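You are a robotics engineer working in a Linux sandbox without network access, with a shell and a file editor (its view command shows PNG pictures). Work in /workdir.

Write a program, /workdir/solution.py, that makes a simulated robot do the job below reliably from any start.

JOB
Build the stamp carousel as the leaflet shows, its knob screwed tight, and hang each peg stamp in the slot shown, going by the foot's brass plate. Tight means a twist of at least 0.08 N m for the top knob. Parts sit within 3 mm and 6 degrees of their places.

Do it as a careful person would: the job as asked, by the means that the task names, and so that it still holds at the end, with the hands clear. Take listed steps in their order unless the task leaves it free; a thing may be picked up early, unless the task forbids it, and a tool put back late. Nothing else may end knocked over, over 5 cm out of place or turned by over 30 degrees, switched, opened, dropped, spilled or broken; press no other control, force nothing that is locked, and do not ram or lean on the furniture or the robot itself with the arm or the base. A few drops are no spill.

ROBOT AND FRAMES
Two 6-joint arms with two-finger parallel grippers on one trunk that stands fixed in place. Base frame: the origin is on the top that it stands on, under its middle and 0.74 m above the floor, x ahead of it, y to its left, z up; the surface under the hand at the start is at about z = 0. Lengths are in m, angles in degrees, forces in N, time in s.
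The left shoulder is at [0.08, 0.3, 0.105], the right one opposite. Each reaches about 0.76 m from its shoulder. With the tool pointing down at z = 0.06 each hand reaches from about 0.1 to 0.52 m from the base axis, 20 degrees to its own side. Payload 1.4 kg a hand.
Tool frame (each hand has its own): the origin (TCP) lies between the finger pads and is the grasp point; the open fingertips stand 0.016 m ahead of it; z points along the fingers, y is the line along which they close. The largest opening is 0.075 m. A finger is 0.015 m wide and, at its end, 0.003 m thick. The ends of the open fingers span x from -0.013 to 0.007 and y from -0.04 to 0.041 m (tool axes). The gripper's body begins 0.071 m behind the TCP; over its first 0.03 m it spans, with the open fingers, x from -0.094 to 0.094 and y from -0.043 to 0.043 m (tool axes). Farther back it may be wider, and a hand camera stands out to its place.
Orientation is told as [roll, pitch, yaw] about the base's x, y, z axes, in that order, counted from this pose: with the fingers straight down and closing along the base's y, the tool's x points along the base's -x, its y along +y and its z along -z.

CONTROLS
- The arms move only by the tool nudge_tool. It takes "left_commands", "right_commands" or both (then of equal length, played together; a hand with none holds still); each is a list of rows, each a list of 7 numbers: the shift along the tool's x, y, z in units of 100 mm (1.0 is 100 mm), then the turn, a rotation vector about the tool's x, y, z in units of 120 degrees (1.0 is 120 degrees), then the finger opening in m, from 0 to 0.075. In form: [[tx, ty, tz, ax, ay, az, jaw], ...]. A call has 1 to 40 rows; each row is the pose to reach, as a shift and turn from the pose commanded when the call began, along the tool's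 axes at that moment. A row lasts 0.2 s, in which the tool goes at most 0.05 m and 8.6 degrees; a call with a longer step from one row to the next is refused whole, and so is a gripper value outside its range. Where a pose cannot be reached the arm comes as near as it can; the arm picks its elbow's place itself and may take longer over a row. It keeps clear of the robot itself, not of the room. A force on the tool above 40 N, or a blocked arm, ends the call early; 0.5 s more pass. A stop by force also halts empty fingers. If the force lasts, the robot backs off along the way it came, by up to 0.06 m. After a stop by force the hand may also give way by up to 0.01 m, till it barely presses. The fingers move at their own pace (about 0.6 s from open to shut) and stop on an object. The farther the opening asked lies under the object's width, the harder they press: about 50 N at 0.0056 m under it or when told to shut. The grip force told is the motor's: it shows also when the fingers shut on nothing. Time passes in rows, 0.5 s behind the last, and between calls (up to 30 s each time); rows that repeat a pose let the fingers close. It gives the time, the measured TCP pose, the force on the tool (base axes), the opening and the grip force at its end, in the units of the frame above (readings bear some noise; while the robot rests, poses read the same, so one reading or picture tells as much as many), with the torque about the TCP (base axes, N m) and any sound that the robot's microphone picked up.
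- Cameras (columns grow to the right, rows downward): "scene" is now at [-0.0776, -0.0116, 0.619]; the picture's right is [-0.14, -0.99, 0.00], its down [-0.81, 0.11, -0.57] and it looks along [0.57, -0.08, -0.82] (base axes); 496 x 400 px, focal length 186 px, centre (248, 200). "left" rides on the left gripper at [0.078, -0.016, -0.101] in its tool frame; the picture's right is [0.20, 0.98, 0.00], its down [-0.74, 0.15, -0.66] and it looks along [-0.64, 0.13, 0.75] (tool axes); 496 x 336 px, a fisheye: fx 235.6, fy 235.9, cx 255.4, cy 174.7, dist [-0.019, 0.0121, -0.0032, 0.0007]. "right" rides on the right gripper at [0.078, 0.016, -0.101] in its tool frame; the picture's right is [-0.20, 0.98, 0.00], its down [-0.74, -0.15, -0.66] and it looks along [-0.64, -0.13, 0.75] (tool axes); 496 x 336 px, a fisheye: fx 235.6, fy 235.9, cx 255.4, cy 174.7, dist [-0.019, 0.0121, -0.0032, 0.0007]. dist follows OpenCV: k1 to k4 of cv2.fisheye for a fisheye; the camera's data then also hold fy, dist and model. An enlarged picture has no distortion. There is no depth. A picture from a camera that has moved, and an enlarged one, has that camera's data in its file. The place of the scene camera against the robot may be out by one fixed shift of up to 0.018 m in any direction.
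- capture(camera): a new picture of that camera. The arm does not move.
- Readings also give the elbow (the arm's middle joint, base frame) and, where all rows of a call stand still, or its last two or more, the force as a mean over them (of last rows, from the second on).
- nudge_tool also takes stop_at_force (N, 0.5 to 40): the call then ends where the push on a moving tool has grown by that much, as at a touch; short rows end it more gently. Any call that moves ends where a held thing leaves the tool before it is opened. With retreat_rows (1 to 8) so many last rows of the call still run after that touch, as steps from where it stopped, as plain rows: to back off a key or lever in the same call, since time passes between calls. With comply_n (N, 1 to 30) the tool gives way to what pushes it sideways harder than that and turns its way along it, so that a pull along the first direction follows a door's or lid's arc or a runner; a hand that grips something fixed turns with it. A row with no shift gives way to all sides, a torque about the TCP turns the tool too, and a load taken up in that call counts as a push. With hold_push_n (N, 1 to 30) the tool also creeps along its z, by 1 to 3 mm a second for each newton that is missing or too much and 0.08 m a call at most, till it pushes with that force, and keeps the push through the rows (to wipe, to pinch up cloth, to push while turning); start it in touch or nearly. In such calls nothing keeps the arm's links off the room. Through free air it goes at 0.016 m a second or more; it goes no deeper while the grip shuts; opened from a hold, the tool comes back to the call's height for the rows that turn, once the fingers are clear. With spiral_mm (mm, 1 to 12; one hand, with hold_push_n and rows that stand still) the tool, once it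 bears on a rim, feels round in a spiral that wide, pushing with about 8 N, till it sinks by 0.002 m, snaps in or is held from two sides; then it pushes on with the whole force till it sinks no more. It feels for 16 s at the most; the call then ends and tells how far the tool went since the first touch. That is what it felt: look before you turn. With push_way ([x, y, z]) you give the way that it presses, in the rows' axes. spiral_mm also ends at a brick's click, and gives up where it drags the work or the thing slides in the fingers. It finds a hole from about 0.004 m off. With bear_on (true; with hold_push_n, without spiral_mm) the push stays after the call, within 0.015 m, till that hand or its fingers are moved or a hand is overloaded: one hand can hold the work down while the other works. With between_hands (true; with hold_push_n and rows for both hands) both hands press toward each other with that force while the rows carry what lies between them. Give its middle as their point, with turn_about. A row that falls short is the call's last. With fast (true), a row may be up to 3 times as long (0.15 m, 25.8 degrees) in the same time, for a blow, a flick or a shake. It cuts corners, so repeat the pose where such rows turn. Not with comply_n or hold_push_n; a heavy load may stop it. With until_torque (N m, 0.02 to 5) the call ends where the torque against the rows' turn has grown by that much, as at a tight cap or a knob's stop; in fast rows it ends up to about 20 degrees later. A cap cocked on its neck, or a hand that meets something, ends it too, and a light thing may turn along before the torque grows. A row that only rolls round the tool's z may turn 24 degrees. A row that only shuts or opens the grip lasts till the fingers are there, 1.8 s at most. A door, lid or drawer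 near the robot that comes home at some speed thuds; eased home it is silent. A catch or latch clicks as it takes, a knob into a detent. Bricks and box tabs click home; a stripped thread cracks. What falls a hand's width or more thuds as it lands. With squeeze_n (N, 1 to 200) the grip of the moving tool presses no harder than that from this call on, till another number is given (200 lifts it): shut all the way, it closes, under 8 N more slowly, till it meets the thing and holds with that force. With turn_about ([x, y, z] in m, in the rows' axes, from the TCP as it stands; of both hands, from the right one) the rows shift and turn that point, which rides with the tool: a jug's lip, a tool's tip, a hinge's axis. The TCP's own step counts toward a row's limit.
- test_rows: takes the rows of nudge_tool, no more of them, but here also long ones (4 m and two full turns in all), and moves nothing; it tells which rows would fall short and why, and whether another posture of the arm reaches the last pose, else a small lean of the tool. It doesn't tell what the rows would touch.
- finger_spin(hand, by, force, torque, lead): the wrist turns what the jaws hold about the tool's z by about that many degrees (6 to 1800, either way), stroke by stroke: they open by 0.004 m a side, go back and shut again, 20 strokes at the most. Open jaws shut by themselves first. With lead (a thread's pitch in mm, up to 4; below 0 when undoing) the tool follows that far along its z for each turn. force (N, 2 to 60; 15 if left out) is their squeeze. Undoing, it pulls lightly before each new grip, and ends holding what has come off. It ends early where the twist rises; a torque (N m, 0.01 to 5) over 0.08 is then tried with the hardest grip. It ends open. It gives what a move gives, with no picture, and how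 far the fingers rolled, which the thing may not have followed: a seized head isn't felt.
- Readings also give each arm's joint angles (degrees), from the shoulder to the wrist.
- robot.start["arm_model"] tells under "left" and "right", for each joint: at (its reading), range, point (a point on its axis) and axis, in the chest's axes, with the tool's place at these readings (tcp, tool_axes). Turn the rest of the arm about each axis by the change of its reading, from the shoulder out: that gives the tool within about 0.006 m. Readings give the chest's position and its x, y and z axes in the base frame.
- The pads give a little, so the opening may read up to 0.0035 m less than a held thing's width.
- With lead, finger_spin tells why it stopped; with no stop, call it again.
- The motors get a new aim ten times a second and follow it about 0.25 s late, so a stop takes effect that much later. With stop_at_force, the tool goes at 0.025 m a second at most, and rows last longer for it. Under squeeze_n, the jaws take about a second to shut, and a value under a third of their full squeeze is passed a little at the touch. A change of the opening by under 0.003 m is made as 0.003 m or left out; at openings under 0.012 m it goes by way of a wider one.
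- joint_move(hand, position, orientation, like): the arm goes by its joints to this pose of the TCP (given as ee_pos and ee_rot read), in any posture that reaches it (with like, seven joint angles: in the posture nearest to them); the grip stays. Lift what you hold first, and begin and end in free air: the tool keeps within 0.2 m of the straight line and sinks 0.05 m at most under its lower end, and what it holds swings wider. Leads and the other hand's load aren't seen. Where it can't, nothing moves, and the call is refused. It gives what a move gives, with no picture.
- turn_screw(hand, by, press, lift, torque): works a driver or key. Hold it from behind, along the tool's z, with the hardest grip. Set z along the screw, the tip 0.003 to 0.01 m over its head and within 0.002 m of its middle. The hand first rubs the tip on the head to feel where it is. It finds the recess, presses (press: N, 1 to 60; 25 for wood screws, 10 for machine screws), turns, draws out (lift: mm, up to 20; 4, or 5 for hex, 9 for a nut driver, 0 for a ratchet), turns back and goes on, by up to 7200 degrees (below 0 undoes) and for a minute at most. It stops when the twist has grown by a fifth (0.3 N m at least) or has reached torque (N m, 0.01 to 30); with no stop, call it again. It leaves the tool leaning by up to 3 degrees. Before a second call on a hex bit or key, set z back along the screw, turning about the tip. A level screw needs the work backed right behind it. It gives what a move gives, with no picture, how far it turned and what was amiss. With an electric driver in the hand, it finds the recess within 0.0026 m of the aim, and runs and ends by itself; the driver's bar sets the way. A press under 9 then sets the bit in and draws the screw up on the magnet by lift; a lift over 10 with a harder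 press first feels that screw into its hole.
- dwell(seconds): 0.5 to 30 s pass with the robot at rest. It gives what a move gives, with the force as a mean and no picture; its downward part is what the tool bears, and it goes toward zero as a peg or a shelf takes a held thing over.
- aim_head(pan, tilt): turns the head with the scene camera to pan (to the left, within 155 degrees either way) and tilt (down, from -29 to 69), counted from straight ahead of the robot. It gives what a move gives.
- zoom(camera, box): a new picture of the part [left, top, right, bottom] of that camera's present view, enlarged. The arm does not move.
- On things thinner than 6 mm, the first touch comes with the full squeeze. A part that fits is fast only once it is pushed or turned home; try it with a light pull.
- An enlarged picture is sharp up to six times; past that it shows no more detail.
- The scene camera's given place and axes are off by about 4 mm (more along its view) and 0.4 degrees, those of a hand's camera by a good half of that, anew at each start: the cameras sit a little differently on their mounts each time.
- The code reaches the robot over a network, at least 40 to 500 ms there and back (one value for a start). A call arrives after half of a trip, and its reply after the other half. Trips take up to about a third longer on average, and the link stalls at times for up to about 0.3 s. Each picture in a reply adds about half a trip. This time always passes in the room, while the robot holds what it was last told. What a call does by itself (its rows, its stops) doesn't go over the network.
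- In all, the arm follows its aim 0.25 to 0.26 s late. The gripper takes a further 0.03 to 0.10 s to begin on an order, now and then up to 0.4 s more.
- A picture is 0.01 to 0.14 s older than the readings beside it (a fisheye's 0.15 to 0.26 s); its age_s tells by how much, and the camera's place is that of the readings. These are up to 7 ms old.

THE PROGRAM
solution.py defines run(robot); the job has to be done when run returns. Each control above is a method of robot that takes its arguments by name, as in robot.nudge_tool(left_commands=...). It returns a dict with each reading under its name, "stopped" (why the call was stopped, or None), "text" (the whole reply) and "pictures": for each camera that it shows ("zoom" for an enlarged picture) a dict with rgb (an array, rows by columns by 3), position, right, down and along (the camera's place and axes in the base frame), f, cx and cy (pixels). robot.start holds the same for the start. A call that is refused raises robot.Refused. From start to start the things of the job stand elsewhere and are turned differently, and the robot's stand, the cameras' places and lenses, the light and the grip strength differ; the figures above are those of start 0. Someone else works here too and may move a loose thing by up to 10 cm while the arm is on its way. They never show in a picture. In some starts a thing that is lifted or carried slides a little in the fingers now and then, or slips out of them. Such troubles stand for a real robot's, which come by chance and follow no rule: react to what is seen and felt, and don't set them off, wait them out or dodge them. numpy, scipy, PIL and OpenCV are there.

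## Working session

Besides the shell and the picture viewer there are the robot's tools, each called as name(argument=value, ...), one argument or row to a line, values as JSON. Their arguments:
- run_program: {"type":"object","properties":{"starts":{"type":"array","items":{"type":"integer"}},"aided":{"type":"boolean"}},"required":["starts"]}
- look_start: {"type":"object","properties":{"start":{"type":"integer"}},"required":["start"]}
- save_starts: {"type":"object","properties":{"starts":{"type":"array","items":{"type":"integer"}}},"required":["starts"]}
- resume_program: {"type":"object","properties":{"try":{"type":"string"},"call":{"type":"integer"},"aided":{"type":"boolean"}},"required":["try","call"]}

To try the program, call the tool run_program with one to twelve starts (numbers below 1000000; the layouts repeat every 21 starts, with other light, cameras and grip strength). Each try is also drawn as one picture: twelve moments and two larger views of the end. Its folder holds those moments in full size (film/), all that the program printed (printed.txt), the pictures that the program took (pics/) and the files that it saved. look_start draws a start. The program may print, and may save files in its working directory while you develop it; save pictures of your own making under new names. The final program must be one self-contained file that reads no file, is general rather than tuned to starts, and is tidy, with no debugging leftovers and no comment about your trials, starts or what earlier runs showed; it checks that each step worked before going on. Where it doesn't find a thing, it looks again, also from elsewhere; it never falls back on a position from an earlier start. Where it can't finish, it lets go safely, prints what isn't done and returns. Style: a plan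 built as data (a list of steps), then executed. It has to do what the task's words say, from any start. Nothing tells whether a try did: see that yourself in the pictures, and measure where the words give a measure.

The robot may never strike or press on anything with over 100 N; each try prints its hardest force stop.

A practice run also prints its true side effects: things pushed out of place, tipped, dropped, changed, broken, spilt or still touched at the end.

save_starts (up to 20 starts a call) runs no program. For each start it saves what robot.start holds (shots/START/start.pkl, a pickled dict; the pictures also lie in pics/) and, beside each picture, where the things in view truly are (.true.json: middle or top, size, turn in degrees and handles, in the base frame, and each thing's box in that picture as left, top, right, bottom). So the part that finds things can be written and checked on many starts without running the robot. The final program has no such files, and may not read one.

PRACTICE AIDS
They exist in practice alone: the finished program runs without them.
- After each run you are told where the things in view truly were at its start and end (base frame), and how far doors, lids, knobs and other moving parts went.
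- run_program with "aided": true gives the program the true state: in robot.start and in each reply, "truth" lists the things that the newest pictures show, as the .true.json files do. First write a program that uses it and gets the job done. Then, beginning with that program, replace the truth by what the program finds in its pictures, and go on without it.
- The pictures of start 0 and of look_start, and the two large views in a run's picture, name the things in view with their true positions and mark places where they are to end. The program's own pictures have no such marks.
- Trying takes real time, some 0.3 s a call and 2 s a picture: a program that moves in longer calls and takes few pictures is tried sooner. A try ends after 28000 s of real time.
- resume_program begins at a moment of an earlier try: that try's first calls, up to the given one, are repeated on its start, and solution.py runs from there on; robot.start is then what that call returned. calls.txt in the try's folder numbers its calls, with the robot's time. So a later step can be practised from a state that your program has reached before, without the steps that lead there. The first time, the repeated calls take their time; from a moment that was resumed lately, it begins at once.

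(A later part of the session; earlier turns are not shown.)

```bash
cd /workdir && cat src/i_space.py src/j_grips.py
```

```text
# ---------------------------------------------------------------- room to move

def finger_points():
    z, back, thick = np.array(FINGER_SECTIONS[::-1], float).T
    points = []
    for depth in (16, 12, 8, 3, -3, -10, -18, -27, -36, -45, -54, -62):
        rear = np.interp(depth, z, back)
        for x in np.linspace(rear, 7, int(np.clip((7 - rear) / 5, 3, 9))):
            points += [[x, 0, depth, 0], [x, np.interp(depth, z, thick), depth, 0]]
    return np.array(points) * MM


def palm_balls(side):
    balls = [[x, y, -68, 6] for x in np.linspace(-88, 1, 10) for y in np.linspace(-37, 37, 8)]
    balls += [[x, y, -82, 13] for x in np.linspace(-81, -6, 5) for y in (-30, 0, 30)]
    balls += [[-44, 0, z, 32] for z in (-110, -140, -170)] + [[-84, 0, -102, 19]]
    balls += [[-16 + 88 * t, -16 * side * t, -123 + 7 * t, 8] for t in np.linspace(0, 1, 9)] + [[88, -18 * side, -112, 20]]
    return np.array(balls) * MM


def cylinders_of(part):
    """Upright cylinders around the part's pieces: height of the middle, radius, half height."""
    rows = []
    for piece in part.shape:
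        if piece.kind != 'mark':
            top = piece.points[:, 2].max()
            bottom = piece.points[:, 2].min() - piece.thickness
            rows.append([(top + bottom) / 2, np.hypot(*piece.points[:, :2].T).max(), (top - bottom) / 2])
    return np.array(rows)


def skin_points(part):
    """Points on the part's surface, as balls of no size."""
    rings = [circle(radius, middle + up * half, int(12 + radius / 0.002)) for middle, radius, half in cylinders_of(part) for up in (-1, 0, 1)]
    return np.pad(np.vstack(rings), ((0, 0), (0, 1)))


FLIGHT_FLOOR, SPINDLE_TOP = 62 * MM, DIM['foot']['z3'] * MM
FINGER_POINTS = finger_points()
PALM_BALLS = {side: palm_balls(side) for side in (1, -1)}
# The robot's mast and the columns of its arms: middle, axis, radius, half height.
FIXTURES = [[0, 0, 0.35, 0, 0, 1, 0.065, 0.35], [0.06, 0.3, 0.07, 0, 0, 1, 0.048, 0.075], [0.06, -0.3, 0.07, 0, 0, 1, 0.048, 0.075]]


def placed(balls, pose):
    return np.c_[pose(balls[:, :3]), balls[:, 3]]


def hand_balls(arm, opening, load=None):
    """Balls (x, y, z, radius) in the tool's frame for a hand and its load (part, pose in the hand)."""
    finger = FINGER_POINTS + [0, opening / 2, 0, 0]
    balls = [finger, finger * [1, -1, 1, 1], PALM_BALLS[arm.side]]
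    if load:
        balls.append(placed(skin_points(load[0]), load[1]))
    return np.vstack(balls)


class Space:
    """The things that a hand has to keep clear of: the robot's fixed parts, the job's parts, and further `balls`."""

    def __init__(self, world, without=(), balls=()):
        frames, rows, self.owners = world.frames(world.belief.x), list(FIXTURES), [None] * (1 + len(FIXTURES))
        for part in world.parts.values():
            if part.known and part not in without and not part.held:
                pose = frames[part][0]
                rows += [[*pose(middle * UP), *pose.axis, radius, half] for middle, radius, half in cylinders_of(part)]
                self.owners += [part] * len(cylinders_of(part))
        self.rows, self.fence = np.array(rows + [[*ball[:3], *UP, ball[3], ball[3]] for ball in balls]), world.fence
        self.floor = FLIGHT_FLOOR if world.foot.known else SPINDLE_TOP + 0.025

    def gaps(self, pose, balls):
        """The distance of the balls from the table and from each other thing, up to 3 cm."""
        points, radii = pose(balls[:, :3]), balls[:, 3:]
        size = np.hypot(self.rows[:, 6], self.rows[:, 7])[:, None] + 0.03
        near = np.all((self.rows[:, :3] + size > (points - radii).min(0)) & (self.rows[:, :3] - size < (points + radii).max(0)), 1)
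        middle, axis, (radius, half) = self.rows[near, :3], self.rows[near, 3:6], self.rows[near, 6:].T
        along = points @ axis.T - np.sum(middle * axis, 1)
        square_distance = np.sum(points ** 2, 1)[:, None] - 2 * points @ middle.T + np.sum(middle ** 2, 1)
        side, end = np.sqrt(np.maximum(square_distance - along ** 2, 0)) - radius, np.abs(along) - half
        distance = np.minimum(np.maximum(side, end), 0) + np.hypot(np.maximum(side, 0), np.maximum(end, 0))
        gaps = np.full(len(self.rows), 0.03)
        gaps[near] = (distance - radii).min(0)
        return np.minimum(np.r_[(points[:, 2:] - radii).min(), gaps], 0.03)

    def screening(self, eye, point):
        """How much stands in the line of sight: 0 for nothing, 1 or more for each thing that blocks it."""
        sight = np.pad(np.linspace(eye, point, 30), ((0, 0), (0, 1)))
        return float(np.sum(np.maximum(0, 1 - self.gaps(Pose(), sight)[1:] / 0.012)))

    def outreach(self, pose, balls):
        """How far low parts of the hand stand out of the area where the parts were laid out."""
        points = pose(balls[:, :3])
        beyond = (points[:, :2] @ self.fence[:, :2].T + self.fence[:, 2]).max(1) + balls[:, 3]
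        return float((beyond - 0.3 * (points[:, 2] - balls[:, 3])).max())


def fence_around(points):
    """The sides (normal, offset) of the smallest box along the base's axes that holds these places."""
    low, high = np.min(points, 0), np.max(points, 0)
    return np.array([[1, 0, -high[0]], [0, 1, -high[1]], [-1, 0, 0.0], [0, -1, low[1]]])


def line(a, b, step=0.012):
    """Poses from a to b, without a."""
    twist = a.twist_to(b)
    count = int(np.ceil(max(norm(twist[:3]) / step, norm(twist[3:]) / (5 * DEG), 1)))
    return [a.nudged(twist * (k + 1) / count) for k in range(count)]


def swing(arm, a, b):
    """Tool poses on the way between two sets of joint angles, without the first."""
    count = int(np.ceil(max(np.abs(b - a).max() / (4 * DEG), norm(arm.pose_at(a).p - arm.pose_at(b).p) / 0.012, 1)))
    return [arm.pose_at(a + (b - a) * (k + 1) / count) for k in range(count)]


def raised(arm, pose, height):
    """Joint angles for this pose lifted to a height, with the fingers leaning out as far as that takes."""
    top = Pose([pose.p[0], pose.p[1], max(height, pose.p[2])], pose.R)
    across = np.cross(unit((pose.p - arm.shoulder) * [1, 1, 0]), UP)
    for lean in np.arange(0, 61, 4) * DEG:
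        q = arm.joints_for(Pose(top.p, rot(across * lean) @ top.R))
        if joint_margin(q) > (3 * DEG if top.p[2] > pose.p[2] else 0):
            return q
    return None


def route(space, arm, start, goal, balls):
    """The lowest way from one pose to another that keeps well clear of everything, or None."""
    first, last = arm.joints_for(start), arm.joints_for(goal)
    if first is None or joint_margin(last) < 0:
        return None
    ends = [(pose.p, space.gaps(pose, balls)) for pose in (start, goal)]
    best, best_slack, tops = None, -0.008, [first, last]
    lowest = min(max(pose.p[2], pose.p[2] + space.floor - (pose(balls[:, :3])[:, 2] - balls[:, 3]).min()) for pose in (start, goal))
    for height in np.arange(lowest, max(0.3, lowest, start.p[2], goal.p[2]) + 0.01, 0.015):
        tops = [top if q is None else q for top, q in zip(tops, (raised(arm, start, height), raised(arm, goal, height)))]
        corners = [first, *tops, last]
        legs = [swing(arm, a, b) for a, b in zip(corners, corners[1:]) if norm(a - b) > 1e-4]
        slack = 0.0
        for pose in (pose for leg in legs for pose in leg):
            wanted = np.min([gaps - 0.002 + 0.1 * norm(pose.p - p) for p, gaps in ends], 0).clip(None, 0.016)
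            gaps = space.gaps(pose, balls)
            slack = min(slack, (gaps - wanted).min() if np.all(gaps > wanted.clip(None, 0.004)) else -1)
            if slack < best_slack:
                break
        if slack == 0:
            return legs
        if slack > best_slack:
            best, best_slack = legs, slack
    return best
# ---------------------------------------------------------------- choosing how to hold a part

FINGER_END, PAD, HOVER, STROKE = vec(2, 0, 16) * MM, vec(1, 0, 11) * MM, 40 * MM, 100 * DEG
SPINS = np.arange(36) * 10 * DEG
# For each kind of part: its width where it is held, and how far above its underside the fingers end.
HOLD = dict(collar=(26, 1.0), sleeve=(20.6, 23), lwheel=(23.6, 6), swheel=(23.6, 6), knob=(26.2, 9), lstamp=(19.8, 35.5), sstamp=(17.2, 30))
# For a part that lies on its side: its width and the distance from its underside at the places where it can be held.
HOLD_ACROSS = dict(collar=[(26, 1)], sleeve=[(20.6, 7), (20.6, 28)], knob=[(25.8, 7), (25.8, 15)],
                   lstamp=[(27.8, 7), (19.8, 41)], sstamp=[(20, 5), (17.2, 35)])


class Grip:
    """One arm's way to hold a part; `on_part` is the tool's pose in the part's frame."""

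    def __init__(self, arm, part, on_part, width):
        self.arm, self.part, self.on_part = arm, part, on_part
        self.height, self.pivot, self.tilt = on_part(FINGER_END)[2], on_part(PAD)[2], angle_between(on_part.axis, -UP)
        self.width, self.wide, self.ajar = width, width + 0.015, width + 0.009
        self.from_above = self.tilt < 46 * DEG
        self.hover = max(HOVER, FLIGHT_FLOOR - (self.height if self.from_above else 0.005))

    def tool(self, pose, spin):
        """The tool's pose for the part at `pose`, turned by `spin` about the part's axis."""
        return pose @ Pose(R=rot_z(spin)) @ self.on_part

    def spin_on(self, pose):
        """The spin that the hand now has on the part at `pose`."""
        return rotvec(self.tool(pose, 0).R.T @ self.arm.pose.R) @ self.on_part.R[2]

    def arc(self, pose, first, last):
        """Tool poses from one spin to another, the short way round."""
        return [self.tool(pose, first + wrap(last - first) * share) for share in np.linspace(0, 1, 21)[1:]]


def grip_from_above(arm, part, tilt):
    width, height = vec(*HOLD[part.kind]) * MM
    height += max(5 * MM * np.sin(tilt), -9 * MM * np.sin(tilt))
    return Grip(arm, part, Pose(height * UP, tool_axes(0, tilt)) @ Pose(-FINGER_END), width)


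def grips_on_table(arm, part, pose, tilts):
    """The grips on a part as it stands or lies."""
    if abs(pose.axis[2]) > 0.5:
        grips = [grip_from_above(arm, part, tilt * DEG) for tilt in tilts]
        return grips if upright(pose) else [Grip(arm, part, on_its_head(part) @ grip.on_part, grip.width) for grip in grips]
    return [Grip(arm, part, pose.inverse() @ Pose(pose(along * MM * UP), tool_axes(yaw, tilt * DEG)) @ Pose(-PAD), width * MM)
            for width, along in HOLD_ACROSS[part.kind] for yaw in azimuth(pose.axis) + vec(0, np.pi) for tilt in (-15, -4, 8, 20, 32)]


def spins_on_table(pose):
    return SPINS if abs(pose.axis[2]) > 0.5 else SPINS[:1]


def unease(arm, checks):
    """The cost of a move [(space, tool pose, balls)]: nearness to things, limits, and poses that went wrong."""
    margin, strain, reach, gaps, palm = np.pi, 0.0, 0.0, {}, PALM_BALLS[arm.side]
    for _, pose, _ in checks:
        q = arm.joints_for(pose)
        margin = min(margin, joint_margin(q))
        if margin < 2.5 * DEG or spare_reach(q) < 12 * MM or (pose(palm[:, :3])[:, 2] - palm[:, 3]).min() < 10 * MM:
            return np.inf
        stretch = max(0, 0.06 - spare_reach(q))
        strain = max(strain, ((q[4] - np.pi / 2) / (50 * DEG)) ** 2 + (q[5] / (100 * DEG)) ** 2 + (stretch / 0.015) ** 2)
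    for space, pose, balls in checks:
        gaps[space] = np.minimum(gaps.get(space, 1.0), space.gaps(pose, balls)[1:])
        if gaps[space].min() < 0.8 * MM:
            return np.inf
        reach = max(reach, space.outreach(pose, balls))
    crowding = sum(np.sum((np.maximum(0, 12 - gap / MM) / 3.5) ** 2) for gap in gaps.values())
    repeats = sum(5 * np.exp(-(norm(twist[3:]) / (25 * DEG)) ** 2 - (norm(twist[:2]) / 0.05) ** 2) for twist in map(pose.twist_to, arm.mishaps))
    return crowding + repeats + (max(0, 12 - margin / DEG) / 4) ** 2 + (max(0, reach / MM - 15) / 10) ** 2 + 0.5 * strain


class Pick:
    """A way to take a part: the grip, its spin about the part, and a sideways shift before the lift.

    `cost` is that of the whole move, `crowding` that of the taking alone.
    """

    def __init__(self, cost, crowding, grip, spin, way_out):
        self.cost, self.crowding, self.grip, self.spin, self.way_out = cost, crowding, grip, spin, way_out


def way_out(world, part, space):
    """A sideways shift after which the part can be lifted straight up."""
    pose, skin = world.pose(part), skin_points(part)
    away = unit((pose.p - world.pose(world.foot).p) * [1, 1, 0])
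    shifts = [0 * UP] + [length * rot_z(angle * DEG) @ away for length in (0.008, 0.016, 0.028) for angle in (0, 40, -40)]
    room = [min(space.gaps(pose.shifted(shift + up * UP), skin)[1:].min() for up in (0.003, 0.02, HOVER, 0.06)) for shift in shifts]
    return shifts[int(np.argmax(np.minimum(room, 0.005)))]


def choose_pick(world, part, seat, arms):
    """The easiest way to take the part from the table so that it can go to its seat, or None."""
    space, pose, best = Space(world, [part]), world.pose(part), Pick(1e3, 0, None, 0, 0 * UP)
    out, spins = way_out(world, part, space), spins_on_table(pose)
    for arm in arms:
        for grip in grips_on_table(arm, part, pose, seat.tilts):
            spread, shut = hand_balls(arm, grip.wide), hand_balls(arm, grip.width)
            tools = [grip.tool(pose, spin) for spin in spins]
            picks = np.array([unease(arm, [(space, tool.shifted(up * UP), spread) for up in (0, 0.012, 0.025, grip.hover)]
                                     + [(space, tool.shifted(out + up * UP), shut) for up in ((0.003, HOVER) if out.any() else ())])
                              for tool in tools])
            price = seat.price(grip) if picks.min() < best.cost else np.inf
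            if picks.min() + price < best.cost:
                screening = vec(*(space.screening(tool(arm.mount.p) + 0.016 * UP, pose(grip.pivot * UP)) for tool in tools))
                costs = (picks + 2 * screening)[:, None] + [seat.cost(grip, spin) for spin in seat.spins] + price
                if part.keyed:
                    costs[np.abs(wrap(spins[:, None] - seat.spins, np.pi / 2)) > DEG] = np.inf
                if costs.min() < best.cost:
                    k = costs.min(1).argmin()
                    best = Pick(costs.min(), picks[k], grip, spins[k], out)
    return best if best.grip else None


def choose_turn(seat, grips):
    """The easiest of these grips and its turn at the seat, or None."""
    options = [(seat.price(grip) + seat.cost(grip, turn), grip, turn) for grip in grips for turn in seat.spins[::9 if grip.part.keyed else 1]]
    cost, grip, turn = min(options, key=lambda option: option[0])
    return (grip, turn) if cost < np.inf else None


class Seat:
    """A place for a part: `home` on its `parent`. It tells what a grip costs there, at each of its `spins`."""
    spins, best_tilt = SPINS, 22

    def blockers(self):
        return []

    def price(self, grip):
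        return ((grip.tilt / DEG - self.best_tilt) / 14) ** 2


class SpindleSeat(Seat):
    """A place on the spindle, at a height above the table."""
    tilts, best_tilt = (28, 34, 22, 38, 16), 26

    def __init__(self, world, part, height):
        self.parent, self.height, self.home = world.foot, height, Pose(height * UP)
        self.space, self.foot = Space(world, [part]), world.pose(world.foot)
        self.over = self.foot.shifted((SPINDLE_TOP + 0.016) * UP)

    def lowest(self, grip):
        """How far down the hand can take the part before the spindle's top meets the gripper."""
        return max(self.height + 1 * MM, SPINDLE_TOP + 7 * MM - grip.height - 78 * MM / np.cos(min(grip.tilt, 45 * DEG)))

    def price(self, grip):
        return super().price(grip) + ((self.lowest(grip) - self.height) / 0.025) ** 2

    def cost(self, grip, spin):
        balls = hand_balls(grip.arm, grip.ajar)
        return unease(grip.arm, [(self.space, grip.tool(pose, spin), balls) for pose in (self.foot.shifted(self.lowest(grip) * UP), self.over)])


class StudSeat(SpindleSeat):
    """The threaded stud on the spindle's top. A spin is that at which a stroke of the knob begins."""
    tilts = (26, 30, 34, 22)

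    def cost(self, grip, spin):
        balls, seated = hand_balls(grip.arm, grip.wide), self.foot @ self.home
        way = [(seated, spin - STROKE), (seated, spin - STROKE / 2), (seated, spin), (self.over, spin)]
        return unease(grip.arm, [(self.space, grip.tool(*place), balls) for place in way])


class SlotSeat(Seat):
    """A wheel's slot. Its frame is that of a stamp hanging there, with x pointing out of the slot."""
    tilts = (22, 30, 14, 6, 36, -4, -14)

    def __init__(self, world, part, wheel, number):
        slots, first, radius = SLOTS[wheel]
        size, angle = DIM[part.kind], first + number * 2 * np.pi / slots
        self.parent, self.neck = world.parts[wheel], size['z3'] * MM
        self.home = Pose(radius * level(angle) + (DIM[wheel]['t'] * MM - self.neck) * UP, rot_z(angle))
        self.rim = DIM[wheel]['R'] * MM - radius
        self.entry = self.rim + (size['R'] + 4) * MM
        self.wheel, self.skin, self.space = world.pose(self.parent), skin_points(part), Space(world, [part])
        self.axes, self.over = self.wheel.R @ self.home.R, self.wheel @ self.at(0, HOVER)

    def at(self, out, up):
        return self.home @ Pose([out, 0, up])

    def blockers(self):
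        """The loose parts that stand in the stamp's way into the slot."""
        gaps = np.min([self.space.gaps(self.wheel @ self.at(self.entry * share, 5 * MM), self.skin) for share in (0, 0.5, 1)], 0)
        return [owner for owner, gap in zip(self.space.owners, gaps) if gap < 4 * MM and owner and owner.loose and owner.name != 'foot']

    def cost(self, grip, spin):
        """Beside the ease of the move, the camera should look along the slot, and not through the spindle."""
        shut, ajar = hand_balls(grip.arm, grip.width), hand_balls(grip.arm, grip.ajar)
        way = [(0, 0.0025, ajar), (0, 0.015, ajar), (0, HOVER, ajar), (self.entry / 2, 0.005, shut), (self.entry, 0.005, shut), (self.entry, HOVER, shut)]
        tool = grip.tool(Pose(), spin)
        eye = tool(grip.arm.mount.p)
        view = 3 * tool.R[0, 1] ** 2 + 4 * (eye[0] < 0) * np.exp(-(eye[1] / eye[0] * norm(self.home.p[:2]) / 0.014) ** 2)
        return view + unease(grip.arm, [(self.space, grip.tool(self.wheel @ self.at(out, up), spin), balls) for out, up, balls in way])


class TableSeat(Seat):
    """A free place on the table."""
    tilts = (22, 30, 14, 6, 36, -4, -14)

    def __init__(self, space, home):
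        self.parent, self.space, self.home, self.spins = None, space, home, spins_on_table(home)

    def price(self, grip):
        return super().price(grip) if upright(self.home) else 0.0

    def cost(self, grip, spin):
        balls = hand_balls(grip.arm, grip.wide)
        return unease(grip.arm, [(self.space, grip.tool(self.home.shifted(up * UP), spin), balls) for up in (0, 0.02, grip.hover)])


class OtherHand(Seat):
    """The other hand, which takes a toppled part by its upper end on the way to a `seat`."""
    spins, tilts = SPINS[:1], (22, 30, 14)

    def __init__(self, world, part, seat):
        self.world, self.part, self.space = world, part, Space(world, [part])
        grips = [grip_from_above(arm, part, tilt * DEG) for arm in world.arms.values() for tilt in seat.tilts[:3]]
        self.takers = [(min([seat.cost(grip, spin) for spin in seat.spins] + [30]) + seat.price(grip), grip) for grip in grips]

    def meetings(self, held):
        """The ways (cost, grip, spin) in which the other hand gets past the one that has the part."""
        giver = placed(np.vstack([hand_balls(held.arm, opening) for opening in (held.width, held.ajar)]), held.on_part)
        for cost, grip in self.takers:
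            balls = np.vstack([hand_balls(grip.arm, opening) for opening in (grip.width, grip.wide)])
            for spin in SPINS[::3] if grip.arm is not held.arm else ():
                gap = np.inf
                for back in (0, 0.015, HOVER):
                    if gap > 5 * MM:
                        taker = placed(balls, grip.tool(Pose(back * UP), spin))
                        gap = min(gap, (cdist(taker[:, :3], giver[:, :3]) - taker[:, 3:] - giver[:, 3]).min())
                if gap > 5 * MM:
                    yield cost + (max(0, 18 - gap / MM) / 3) ** 2, grip, spin

    def price(self, grip):
        return min((meeting[0] for meeting in self.meetings(grip)), default=np.inf)

    def cost(self, grip, spin):
        return 0.0

    def choose(self, held):
        """Tries places in the air at random. Gives the part's pose, and the other hand's grip and spin, or None."""
        meetings, giver, best, least = sorted(self.meetings(held), key=lambda meeting: meeting[0])[:30], held.arm, None, np.inf
        foot, chance = self.world.pose(self.world.foot).p, np.random.default_rng(0)
        for k in range(12000 * bool(meetings)):
            cost, grip, spin = meetings[k % len(meetings)]
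            point = chance.uniform((0.16, -0.16, 0.12), (0.38, 0.16, 0.27))
            yaw, tilt, roll = chance.uniform((-70, 10, -100), (70, 110, 100)) * DEG
            taker = Pose(point, tool_axes(azimuth(point - grip.arm.shoulder) + yaw, tilt) @ rot_z(roll))
            pose = taker @ grip.tool(Pose(), spin).inverse()
            tool = held.tool(pose, 0)
            cost += (point[2] / 0.12) ** 2 + 4 * np.exp(-(norm((point - foot)[:2]) / 0.11) ** 2)
            apart = giver.side * (tool(-0.2 * UP) - taker(-0.2 * UP))[1]
            if cost < least and apart > 0.12 and joint_margin(giver.solve(tool)) > 8 * DEG and joint_margin(grip.arm.solve(taker)) > 8 * DEG:
                for hand, poses in ((held, [tool]), (grip, [taker, taker.shifted(HOVER * pose.axis)])):
                    balls = hand_balls(hand.arm, hand.wide) + [0, 0, 0, 0.012]
                    cost += unease(hand.arm, [(self.space, place, balls) for place in poses])
                    cost += 20 * (min(self.space.gaps(place, balls)[0] for place in poses) < 0.025)
                if cost < least:
                    best, least = (pose, grip, spin), cost
        return best


def spare_places(world, part, arm, count=3):
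    """Roomy places on the table, away from the carousel and within easy reach of the arm, the best first."""
    space, foot = Space(world, [part]), world.pose(world.foot).p
    places = np.stack(np.meshgrid(np.arange(0.14, 0.49, 0.01), np.arange(-0.28, 0.29, 0.01), [0.0]), -1).reshape(-1, 3)
    room = (np.linalg.norm(places[:, None, :2] - space.rows[:, :2], axis=2) - space.rows[:, 6]).min(1)
    room = np.minimum(room, np.linalg.norm(places - foot, axis=1) - 0.135) - cylinders_of(part)[:, 1].max()
    stretch = np.abs(np.linalg.norm((places - arm.shoulder)[:, :2], axis=1) - 0.3)
    score = np.where(room > 0.012, np.minimum(room, 0.055) - 0.5 * np.maximum(stretch - 0.06, 0), -np.inf)
    for _ in range(count):
        if score.max() > -np.inf:
            best = places[score.argmax()]
            score[np.linalg.norm(places - best, axis=1) < 0.05] = -np.inf
            yield best
```

```bash
cd /workdir && cat src/k_moves.py src/l_look.py
```

```text
# ---------------------------------------------------------------- moving

SETTLED = np.repeat([1.5 * MM, 0.6 * DEG], 3)


def row(command, aim, jaw):
    twist = command.twist_to(aim)
    return [float(v) for v in (*(twist[:3] @ command.R / 0.1), *(twist[3:] @ command.R / (120 * DEG)), jaw)]


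def parking(arm):
    return Pose([0.22, 0.36 * arm.side, 0.25], tool_axes(10 * DEG * arm.side, 35 * DEG))


class Mover:
    """Moves the arms by their true poses."""

    def __init__(self, world):
        self.world, self.arms = world, list(world.arms.values())

    def load(self, arm):
        return next((part for part in self.world.parts.values() if part.held and part.parent is arm), None)

    def other(self, arm):
        return self.arms[arm is self.arms[0]]

    def bulk(self, arm, opening=0):
        """Balls for a hand as it is now, with its load, or opened farther."""
        part = self.load(arm)
        return hand_balls(arm, max(arm.opening, opening), part and (part, self.world.local(part)))

    def play(self, arm, aims, **options):
        """Plays aims, poses as the robot should come to read them, as rows. Returns why it was stopped, if it was."""
        before, commands = arm.reading, [aim.nudged(-arm.droop) for aim in aims]
        rows = [row(arm.command, command, arm.jaw) for command in commands]
        stopped = self.world.call('nudge_tool', **{arm.name + '_commands': rows}, **options)['stopped']
        arm.command = arm.reading.nudged(-arm.droop) if stopped else commands[-1]
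        gone = before.twist_to(arm.reading)
        self.world.belief.fade(arm.name + ' play', 0.95 * np.exp(-norm(gone[:3]) / 0.1 - norm(gone[3:]) / (30 * DEG)), PLAY)
        part = self.load(arm)
        if part and stopped:
            self.world.call('dwell', seconds=1.0)
        if part and arm.opening < arm.held_width - 5 * MM:
            self.world.lose(part)
            arm.way_back = [arm.pose.shifted(HOVER * UP)]
            raise Trouble(f'{part.name} has slipped out of the fingers')
        return stopped

    def aims_along(self, arm, legs, pace):
        """Aims that take the tool along legs (lists of true poses), pausing after each. `pace` is a row's length."""
        aims, q, lag, turn_pace = [arm.aim], arm.joints, arm.lag, 7.5 * DEG * min(1, pace / 0.012)
        for leg in legs:
            joints = [arm.joints_for(pose) for pose in leg]
            if min(joint_margin(angles) for angles in joints) < -0.5 * DEG:
                raise Trouble('a pose is out of reach')
            if abs(joints[-1][0] - q[0]) > 0.04 * DEG:
                lag = -np.sign(joints[-1][0] - q[0]) * BACKLASH
            poses = aims[-1:] + [arm.chain(angles + vec(arm.lag - lag, 0, 0, 0, 0, 0))[0] for angles in joints]
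            steps = [a.twist_to(b) for a, b in zip(poses, poses[1:])]
            total = np.r_[0, np.cumsum([max(norm(step[:3]) / pace, norm(step[3:]) / turn_pace, 1e-6) for step in steps])]
            for at in np.linspace(0, total[-1], int(np.ceil(total[-1])) + 1)[1:]:
                k = min(np.searchsorted(total, at), len(steps)) - 1
                aims.append(poses[k].nudged(steps[k] * (at - total[k]) / (total[k + 1] - total[k])))
            aims.append(aims[-1])
            q = joints[-1]
        return aims[1:] + aims[-1:]

    def follow(self, arm, legs, pace=0.03, free=False):
        """Takes the tool along legs and learns how far it rests from its command; in `free` air a large miss counts in full."""
        aims = self.aims_along(arm, legs, pace)
        for first in range(0, len(aims), 40):
            stopped = self.play(arm, aims[first:first + 40])
            if stopped:
                raise Trouble(stopped)
        miss = arm.aim.twist_to(arm.reading)
        arm.droop += 0.45 * miss.clip(-SETTLED, SETTLED) + free * (miss - miss.clip(-1.5 * SETTLED, 1.5 * SETTLED))

    def glide(self, arm, *goals, pace=0.012):
        """Straight moves from goal to goal. Returns how far the tool stays behind the last."""
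        stops = [arm.pose, *goals]
        way = unit(stops[-1].p - stops[-2].p)
        self.follow(arm, [line(a, b) for a, b in zip(stops, stops[1:])], pace)
        return way @ (goals[-1].p - arm.pose.p)

    def settle(self, arm, goal, within, axes=np.eye(3)):
        """Corrects the tool till it is within these distances of the goal along these axes."""
        for _ in range(3):
            miss = arm.pose.twist_to(goal)
            if np.all(np.abs(miss[:3] @ axes) < within) and norm(miss[3:]) < 1.2 * DEG:
                break
            self.glide(arm, goal, pace=0.006)

    def set_jaw(self, arm, opening, **options):
        arm.jaw = opening
        self.play(arm, [arm.aim] * 3, **options)

    def travel(self, arm, goal, opening=None):
        """Goes to a pose by a way that is clear of all things."""
        balls, arm.target = self.bulk(arm, opening or 0), goal
        space = Space(self.world, balls=placed(self.bulk(self.other(arm)), self.other(arm).pose))
        legs = route(space, arm, arm.pose, goal, balls)
        if legs is None:
            halves = [route(space, arm, start, end, balls) for start, end in ((arm.pose, parking(arm)), (parking(arm), goal))]
            if None in halves:
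                raise Trouble('there is no clear way')
            legs = halves[0] + halves[1]
        arm.jaw, arm.way_back = opening or arm.jaw, []
        if legs:
            self.follow(arm, legs, free=True)

    def back_out(self, arm):
        """Leaves a tight place by the way that was noted for it, first letting go of what is not to be carried."""
        if arm.jaw == 0 and not self.load(arm):
            self.set_jaw(arm, min(arm.opening + 0.01, OPEN))
        way, arm.way_back = arm.way_back, []
        joints = [raised(arm, pose.shifted(-1 * MM * UP), pose.p[2]) for pose in way]
        way = [arm.pose_at(q) for q in joints if q is not None]
        if way:
            self.glide(arm, *way, pace=0.008)

    def park(self, arm):
        if norm(arm.pose.p - parking(arm).p) > 0.02:
            self.travel(arm, parking(arm))

    def park_both(self):
        for arm in sorted(self.arms, key=lambda arm: abs(arm.pose.p[1])):
            self.park(arm)
# ---------------------------------------------------------------- looking

# Places from which the left hand's camera overlooks the table: x, y, z, yaw, tilt. The right hand's are mirrored.
LOOKOUTS = ((0.24, 0.22, 0.19, -45, 18), (0.39, 0.18, 0.19, -80, 29), (0.36, 0.09, 0.21, 10, 26), (0.23, 0.02, 0.19, -10, 22), (0.21, 0.12, 0.18, -85, 18))


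class Looker(Mover):
    """Keeps track of where the parts are. `steady` holds those that were missed, but then found where they had been."""

    def __init__(self, world):
        super().__init__(world)
        self.steady = set()

    def seek(self, sighting, area=WORK_AREA):
        """Looks in a picture for the parts whose place is not known."""
        world, missing = self.world, self.world.unknown()
        if missing:
            Finder(world, sighting, area).find(missing)
        self.steady |= {part for part in missing if part.known and part.last_place is not None and norm(world.pose(part).p - part.last_place) < 4 * MM}

    def review(self, sighting):
        """Learns from a picture and seeks the loose parts that have left their places. Returns those."""
        world = self.world
        seen = world.measure(sighting)
        built = [seen.get(part.name) for part in world.parts.values() if part.mounted or part is world.foot]
        seen['foot'] = any(built) or False not in built
        gone = [part for part in world.parts.values() if part.loose and seen.get(part.name) is False and part not in self.steady]
        for part in gone:
            world.lose(part)
        if gone:
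            self.seek(sighting)
        return [part for part in gone if part not in self.steady]

    def look(self, arm):
        """A look round before the hand goes in among the parts."""
        moved = self.review(self.world.capture(arm.name))
        if moved:
            raise Trouble(' and '.join(part.name for part in moved) + ' not found in its place')

    def hover(self, arm, tool, opening):
        """Brings one open hand to a pose, with the other out of the way unless it holds something out, and looks round."""
        if not self.load(self.other(arm)):
            self.park(self.other(arm))
        self.travel(arm, tool, opening)
        self.look(arm)

    def peer(self, arm, part, point, width=0.085):
        """A close look at a point. Tells whether the part is where it is thought to be: True, False, or None for unclear."""
        return self.world.measure(self.world.zoom(arm.name, point, width)).get(part.name)

    def lookouts(self, arm):
        """Takes the hand from lookout to lookout, and gives its camera's picture at each."""
        for x, y, z, yaw, tilt in LOOKOUTS:
            pose = Pose([x, y * arm.side, z], tool_axes(yaw * arm.side * DEG, tilt * DEG))
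            if Space(self.world).gaps(pose, hand_balls(arm, OPEN)).min() > 15 * MM and joint_margin(arm.joints_for(pose)) > DEG:
                self.travel(arm, pose, OPEN)
                yield self.world.capture(arm.name)

    def get_ready(self):
        """Finds the parts, and learns where the cameras and hands truly are."""
        world = self.world
        world.call('aim_head', pan=0, tilt=55)
        self.park_both()
        world.capture('scene')
        self.seek(world.panorama())
        for part in world.parts.values():
            if part.known:
                world.lay(part, world.pose(part), 2.5, 1.5)
        world.belief.reset('scene', SCENE_DOUBT, world.belief.x[world.belief.at['scene']])
        for arm in self.arms:
            for sighting in self.lookouts(arm):
                world.measure(sighting, ['rim 1', 'rim -1'])
                world.measure(sighting)
                self.seek(sighting)
            self.park(arm)
        self.survey()
        if not world.foot.known:
            raise Trouble('the foot is not found')
        world.fence = fence_around([world.pose(part).p[:2] for part in world.parts.values() if part.known])

    def survey(self):
        """Looks over the table from the head, and from the hands as long as a part is missing."""
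        self.park_both()
        sighting = self.world.panorama()
        self.review(sighting)
        self.seek(sighting)
        for arm in self.arms:
            if self.world.unknown() and not self.load(arm):
                for sighting in self.lookouts(arm):
                    self.world.measure(sighting)
                    self.seek(sighting)
                    if not self.world.unknown():
                        break
                self.park(arm)

    def viewpoint(self, part):
        """An arm and a pose from which its camera has a close and free sight of a part on the table."""
        space, middle, options = Space(self.world, [part]), self.world.pose(part)(part.middle * UP), []
        for arm, yaw, back in product(self.arms, SPINS[::2], (0, 0.04, 0.08)):
            tool = Pose(middle + 0.075 * UP - back * level(yaw), tool_axes(yaw, 22 * DEG))
            cost = unease(arm, [(space, tool, hand_balls(arm, OPEN))]) + 6 * space.screening(tool(arm.mount.p), middle)
            options.append((cost + back / 0.02, arm, tool))
        cost, arm, tool = min(options, key=lambda option: option[0])
        if cost == np.inf:
            raise Trouble(f'{part.name} is out of reach')
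        return arm, tool

    def examine(self, part):
        """Looks closely at a part on the table where its pose is open to doubt."""
        world, (arm, tool) = self.world, self.viewpoint(part)
        self.hover(arm, tool, OPEN)
        if part.name == 'lwheel':
            return self.square_hole(arm, part)
        middle = world.pose(part)(part.middle * UP)
        sighting = world.zoom(arm.name, middle, 0.11)
        world.lose(part)
        self.seek(sighting, middle[:2, None] + vec(-0.03, 0.03))
        if not part.known:
            raise Trouble(f'{part.name} is not under the hand')

    def square_hole(self, arm, wheel):
        """Looks which way the wheel's square hole is turned; eight slots leave that open by 45 degrees."""
        world, top = self.world, DIM[wheel.name]['h'] * MM
        sighting = world.zoom(arm.name, world.pose(wheel)(top * UP), 0.05)
        world.measure(sighting)
        camera = world.camera(arm.name, sighting.view, world.belief.x)[0]
        ring = np.array([circle(radius * MM, top, 64) for radius in (4.7, 5.0, 5.3)])
        light = sample(sighting.image, sighting.view.project((camera.inverse() @ world.pose(wheel))(ring))).mean((0, 2))
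        if light @ np.cos(4 * np.arange(64) * 2 * np.pi / 64) < 0:
            wheel.rest = wheel.rest @ Pose(R=rot_z(np.pi / 4))
```

```bash
cd /workdir && cat src/m_work.py
```

```text
# ---------------------------------------------------------------- handling the parts

SQUEEZE = 25
SLOT_LIFT, THREAD_PITCH = 6.5 * MM, 1 * MM
# The twist at which a stroke of the knob ends, well over the 0.08 N m that count as tight.
TWIST = 0.15
# Doubt (mm, degrees) of a part's place in the fingers, and of a stamp's in its slot.
HELD, HUNG = (0.9, 0.4, 0.9, 0.8, 1.5, 0.8), (1.2, 1.2, 0.3, 1.5, 1.5, 0)


class Worker(Looker):
    """Takes and fits the parts. Each way of fitting has a second half that tells how the part sits, as `peer` does."""

    # -- taking and putting down

    def reach_round(self, part, grip, spin, opening):
        """Puts the open fingers round a part where it rests or is held out."""
        world, arm = self.world, grip.arm

        def goal(up):
            return grip.tool(world.pose(part), spin).shifted(up * (world.pose(part).axis if part.held else UP))

        height = 0.03 if part.mounted else grip.hover if part.loose else HOVER
        self.hover(arm, goal(height), opening)
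        arm.way_back = [goal(height)]
        self.glide(arm, goal(height - 0.006), goal(0.016))
        seen = self.peer(arm, part, world.pose(part)(part.middle * UP), 0.075)
        if part.loose and not seen:
            world.lose(part)
        if not part.known or seen is False:
            raise Trouble(f'{part.name} is not under the hand')
        self.glide(arm, goal(0), pace=0.008)
        self.settle(arm, goal(0), 1.2 * MM)
        if part.kind == 'collar' and part.loose and grip.from_above:
            self.glide(arm, goal(-3 * MM), pace=0.003)

    def shut_on(self, part, grip):
        self.set_jaw(grip.arm, 0.0, squeeze_n=SQUEEZE)
        if abs(grip.arm.opening - grip.width + 1 * MM) > 3 * MM:
            if part.loose:
                self.world.lose(part)
            raise Trouble(f'{part.name} is not in the fingers')
        grip.arm.held_width = grip.arm.opening

    def grasp(self, part, grip, spin, opening):
        """Closes the fingers on a part, which centres it between them."""
        self.reach_round(part, grip, spin, opening)
        self.shut_on(part, grip)
        held = grip.arm.pose.inverse() @ self.world.pose(part) @ Pose(grip.pivot * UP)
        centred = Pose(held.p * [1, 0, 1], turn_onto(held.axis, held.axis * [1, 0, 1]) @ held.R)
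        self.world.put(part, grip.arm, centred @ Pose(-grip.pivot * UP), HELD, grip.pivot)

    def take(self, part, pick):
        """Takes a part off the table."""
        arm = pick.grip.arm
        self.grasp(part, pick.grip, pick.spin, pick.grip.wide)
        lifts = [0.003 * UP, pick.way_out + 0.003 * UP] * int(pick.way_out.any()) + [pick.way_out + HOVER * UP]
        arm.way_back = [arm.pose.shifted(lifts[-1])]
        self.glide(arm, *[arm.pose.shifted(lift) for lift in lifts])

    def grip_on(self, part):
        """The grip in which a part is held."""
        return Grip(part.parent, part, self.world.local(part).inverse(), part.parent.opening + 1 * MM)

    def grip_at(self, part, seat):
        """The easiest grip and turn for a part that is on its seat."""
        choice = choose_turn(seat, [grip_from_above(arm, part, tilt * DEG) for arm in self.arms for tilt in seat.tilts])
        if not choice:
            raise Trouble(f'{part.name} is out of reach')
        return choice

    def watch_hold(self, part, point, sure):
        """Measures how the part sits in the fingers, and what lies round the point. Unless `sure`, an unclear sight will do."""
        world, arm = self.world, part.parent
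        world.unsettle(part, 0.6, 0.05, 0.6, 0.2, 1, 0.2)
        if part.keyed:
            world.measure(world.capture(arm.name))
        seen = self.peer(arm, part, point)
        if seen or seen is None and not sure:
            return True
        world.unsettle(part, 4, 0.3, 4, 1, 10, 1)
        world.measure(world.capture(arm.name))
        return bool(self.peer(arm, part, point))

    def check_hold(self, part, point, sure=True):
        if not self.watch_hold(part, point, sure):
            raise Trouble(f'{part.name} is not seen in the fingers')

    def goal(self, part, parent, place, turn):
        """The tool's pose that brings the held part to a place on the parent."""
        return self.world.pose(parent) @ place @ Pose(R=rot_z(turn)) @ self.world.local(part).inverse()

    def let_go(self, grip, rise):
        """Opens the fingers and lifts the hand."""
        self.set_jaw(grip.arm, grip.ajar)
        grip.arm.way_back = [grip.arm.pose.shifted(rise * UP)]
        self.back_out(grip.arm)

    def nudge_foot(self, amount):
        """Notes that a touch may have moved the foot by so many millimetres and degrees."""
        self.world.unsettle(self.world.foot, amount, amount, 0, 0, 0, amount)

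    def off_seat(self, part, seat):
        return norm(self.world.local(part)(part.pivot * UP) - seat.home(part.pivot * UP))

    def put_down(self, part, seat, grip, turn):
        """Sets a part on the table."""
        world, arm = self.world, grip.arm

        def goal(up):
            return self.goal(part, None, seat.home.shifted(up * UP), turn)

        self.travel(arm, goal(FLIGHT_FLOOR))
        self.look(arm)
        self.watch_hold(part, world.pose(part)(part.middle * UP), True)
        arm.way_back = [goal(FLIGHT_FLOOR)]
        self.glide(arm, goal(0.01))
        self.glide(arm, goal(-2 * MM), pace=0.004)
        world.lay(part, seat.home @ Pose(R=rot_z(turn)), 2, 3)
        self.let_go(grip, grip.hover)
        self.look(arm)

    def pass_over(self, part, seat):
        """Passes a part that was picked up toppled to the other hand. Tells whether there was a way to."""
        world, held = self.world, self.grip_on(part)
        choice = OtherHand(world, part, seat).choose(held)
        if choice:
            pose, grip, spin = choice
            self.park(grip.arm)
            self.travel(held.arm, held.tool(pose, 0))
            self.watch_hold(part, world.pose(part)(part.middle * UP), True)
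            world.unsettle(part, 1.5, 1.5, 1.5, 1, 1, 1)
            self.grasp(part, grip, spin, grip.wide)
            world.unsettle(part, 1, 0, 1, 1, 2, 1)
            self.set_jaw(held.arm, held.ajar)
            self.back_out(grip.arm)
            self.park(held.arm)
        return bool(choice)

    # -- the spindle

    def bring_to_spindle(self, part, turn):
        """Brings a part just over the spindle's top."""
        self.travel(part.parent, self.goal(part, self.world.foot, Pose((SPINDLE_TOP + 0.016) * UP), turn))
        self.look(part.parent)
        self.check_hold(part, self.world.pose(self.world.foot)((SPINDLE_TOP + 0.004) * UP))
        self.glide(part.parent, self.goal(part, self.world.foot, Pose((SPINDLE_TOP + 0.005) * UP), turn))

    def lower_on_spindle(self, part, turn, start, end, slack, pace):
        """Lines a part up with the spindle at one height and lowers it toward another, till it stays behind by less than `slack`."""
        world, arm = self.world, part.parent

        def goal(height):
            return self.goal(part, world.foot, Pose(height * UP), turn)

        for _ in range(4):
            arm.way_back = [goal(SPINDLE_TOP + 0.016)]
            self.nudge_foot(0.2)
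            self.check_hold(part, world.pose(world.foot)((start + 0.004) * UP), sure=False)
            self.settle(arm, goal(start), vec(0.6, 0.6, 2) * MM)
            if self.glide(arm, goal(end), pace=pace) < slack:
                return
            self.glide(arm, goal(start))
        raise Trouble(f'{part.name} does not go onto the spindle')

    def thread(self, part, seat, grip, turn):
        """Slides a collar, sleeve or wheel down the spindle."""
        world, arm, lowest = self.world, grip.arm, seat.lowest(grip)
        self.bring_to_spindle(part, turn)
        stages = np.maximum(SPINDLE_TOP + vec(5, -7, -22) * MM, lowest)
        for start, end in zip(stages, stages[1:]):
            self.lower_on_spindle(part, turn, start, end, 3 * MM, 0.004)
        if lowest < stages[-1] - 4 * MM and self.glide(arm, self.goal(part, world.foot, Pose(lowest * UP), turn), pace=0.008) > 4 * MM:
            raise Trouble(f'{part.name} sticks on the spindle')
        self.nudge_foot(0.6)
        world.put(part, world.foot, seat.home, (0.5, 0.5, 1, 0.5, 0.5, 3 * part.keyed))
        self.let_go(grip, max(0.02, SPINDLE_TOP + 0.03 - arm.pose.p[2]))

    def confirm_threaded(self, part, seat, arm):
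        self.world.measure(self.world.capture(arm.name))
        seen = self.peer(arm, part, self.world.pose(part)(part.middle * UP))
        return seen and bool(self.off_seat(part, seat) < 2.8 * MM)

    # -- the slots

    def check_slot(self, part, seat, sure):
        self.world.unsettle(seat.parent, 0.1, 0.1, 0, 0.2, 0.2, 0.3)
        self.check_hold(part, self.world.pose(part)((seat.neck - 0.006) * UP), sure)

    def hang(self, part, seat, grip, turn):
        """Slides a stamp into its slot and lets it down on its head."""
        arm, mouth = grip.arm, seat.rim + 3 * MM

        def goal(out, up=SLOT_LIFT):
            return self.goal(part, seat.parent, seat.at(out, up), turn)

        self.travel(arm, goal(seat.entry, HOVER))
        self.look(arm)
        self.check_slot(part, seat, sure=True)
        arm.way_back = [goal(seat.entry, HOVER)]
        self.glide(arm, goal(seat.entry, HOVER - 0.006), goal(seat.entry), goal(mouth))
        for _ in range(4):
            arm.way_back = [goal(seat.entry), goal(seat.entry, HOVER)]
            self.check_slot(part, seat, sure=False)
            self.settle(arm, goal(mouth), vec(2, 0.55, 2.5) * MM, seat.axes)
            if self.glide(arm, goal(seat.rim - 8 * MM), pace=0.004) < 3 * MM:
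                return self.lodge(part, seat, grip, turn)
            self.glide(arm, goal(mouth))
        raise Trouble(f'{part.name} does not go into its slot')

    def lodge(self, part, seat, grip, turn):
        """Takes a stamp along its slot till it meets the end, turns the wheel square to the foot with it, and leaves it hanging."""
        world, arm, wheel = self.world, grip.arm, seat.parent

        def goal(out, up=4.5 * MM):
            return self.goal(part, wheel, seat.at(out, up), turn)

        arm.way_back = [goal(seat.entry, SLOT_LIFT), goal(seat.entry, HOVER)]
        for beyond in vec(4.5, 8.5, 12.5) * MM:
            self.glide(arm, goal(-beyond), pace=0.004)
            end = (arm.pose.p - goal(0).p) @ seat.axes[:, 0]
            if end + beyond > 2.3 * MM:
                break
        if end > 6 * MM:
            raise Trouble(f'{part.name} sticks in its slot')
        wheel.rest = Pose(R=rot_z(-np.clip(azimuth(world.local(wheel).R[:, 0]), -4 * DEG, 4 * DEG))) @ wheel.rest
        self.glide(arm, goal(end, 0.3 * MM), pace=0.003)
        self.nudge_foot(0.4)
        world.unsettle(wheel, 0.2, 0.2, 0, 0.8, 0.8, 1.5)
        world.put(part, wheel, seat.home, HUNG, seat.neck)
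        self.let_go(grip, HOVER)

    def confirm_hung(self, part, seat, arm):
        """Looks how the stamp hangs, and takes it to the slot's end if it hangs short of that."""
        world = self.world
        sighting = world.zoom(arm.name, world.pose(part)(seat.neck * UP), 0.085)
        seen = world.measure(sighting).get(part.name)
        for out in vec(5, 10, 15) * MM:
            if not seen:
                with world.supposing():
                    world.put(part, seat.parent, seat.at(out, 0), HUNG, seat.neck)
                    tally, pose = world.fit_alone(sighting, part)
                if tally.likeness > 0.7 and tally.found > 15:
                    world.put(part, seat.parent, pose, HUNG, seat.neck)
                    seen = True
        if not seen or self.off_seat(part, seat) < 2 * MM:
            return seen
        grip, turn = self.grip_at(part, seat)
        self.grasp(part, grip, turn, grip.ajar)
        self.glide(grip.arm, grip.arm.pose.shifted(4 * MM * UP), pace=0.003)
        self.lodge(part, seat, grip, 0.0)
        return None

    # -- the knob

    def twist(self, grip, pose, turn, by, pace=0.012):
        """Turns the gripped knob clockwise. Tells whether the twist rose to its limit."""
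        aims = self.aims_along(grip.arm, [grip.arc(pose, turn, turn - by)], pace)
        stopped = self.play(grip.arm, aims, until_torque=TWIST)
        if stopped and 'torque' not in stopped:
            raise Trouble(stopped)
        return bool(stopped)

    def start_knob(self, part, seat, grip, turn):
        """Sets the knob on the stud and gives it the first turn under a light push."""
        world, pressed = self.world, SPINDLE_TOP - 7.5 * MM
        self.bring_to_spindle(part, turn)
        self.lower_on_spindle(part, turn, SPINDLE_TOP + 4 * MM, pressed, 7 * MM, 0.002)
        self.check_hold(part, world.pose(part).p, sure=False)
        place, grip = (world.pose(world.foot).inverse() @ world.pose(part)).p, self.grip_on(part)
        if place[2] > SPINDLE_TOP - 1.2 * MM or norm(place[:2]) > 2.5 * MM:
            raise Trouble('the knob has missed the stud')
        world.put(part, world.foot, Pose(place[2] * UP), (0.2, 0.2, 1, 0, 0, 0))
        self.twist(grip, world.pose(world.foot).shifted(pressed * UP), turn, STROKE)
        self.let_go(grip, 0.02)

    def tighten(self, part, seat, arm):
        """Screws the knob down stroke by stroke, till it is on its seat and a second, slow stroke meets the twist too."""
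        world, stops, snug = self.world, 0, False
        grip, turn = self.grip_at(part, seat)
        self.reach_round(part, grip, turn, grip.wide)
        for count in range(45):
            self.shut_on(part, grip)
            push = 4 * MM if world.local(part).p[2] > SPINDLE_TOP - 4.2 * MM else 1 * MM
            stopped = self.twist(grip, world.pose(part).shifted(-push * UP), turn, *((20 * DEG, 0.003) if snug else (STROKE,)))
            self.nudge_foot(1.5 if stopped else 0.3)
            if stopped and snug:
                self.let_go(grip, 0.03)
                return True
            self.set_jaw(grip.arm, grip.wide)
            self.follow(grip.arm, [grip.arc(world.pose(part), grip.spin_on(world.pose(part)), turn)])
            if not stopped and not snug:
                part.rest = part.rest.shifted(-THREAD_PITCH * STROKE / (2 * np.pi) * UP)
            if stopped or count % 3 == 2:
                world.unsettle(part, 0, 0, 0.7, 0, 0, 0)
                if self.peer(grip.arm, part, world.pose(part).p) is False:
                    return False
            snug, stops = stopped and self.off_seat(part, seat) < 2.7 * MM, stops + stopped
            if stops > 4:
                break
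        raise Trouble('the knob does not come tight on its seat')
```

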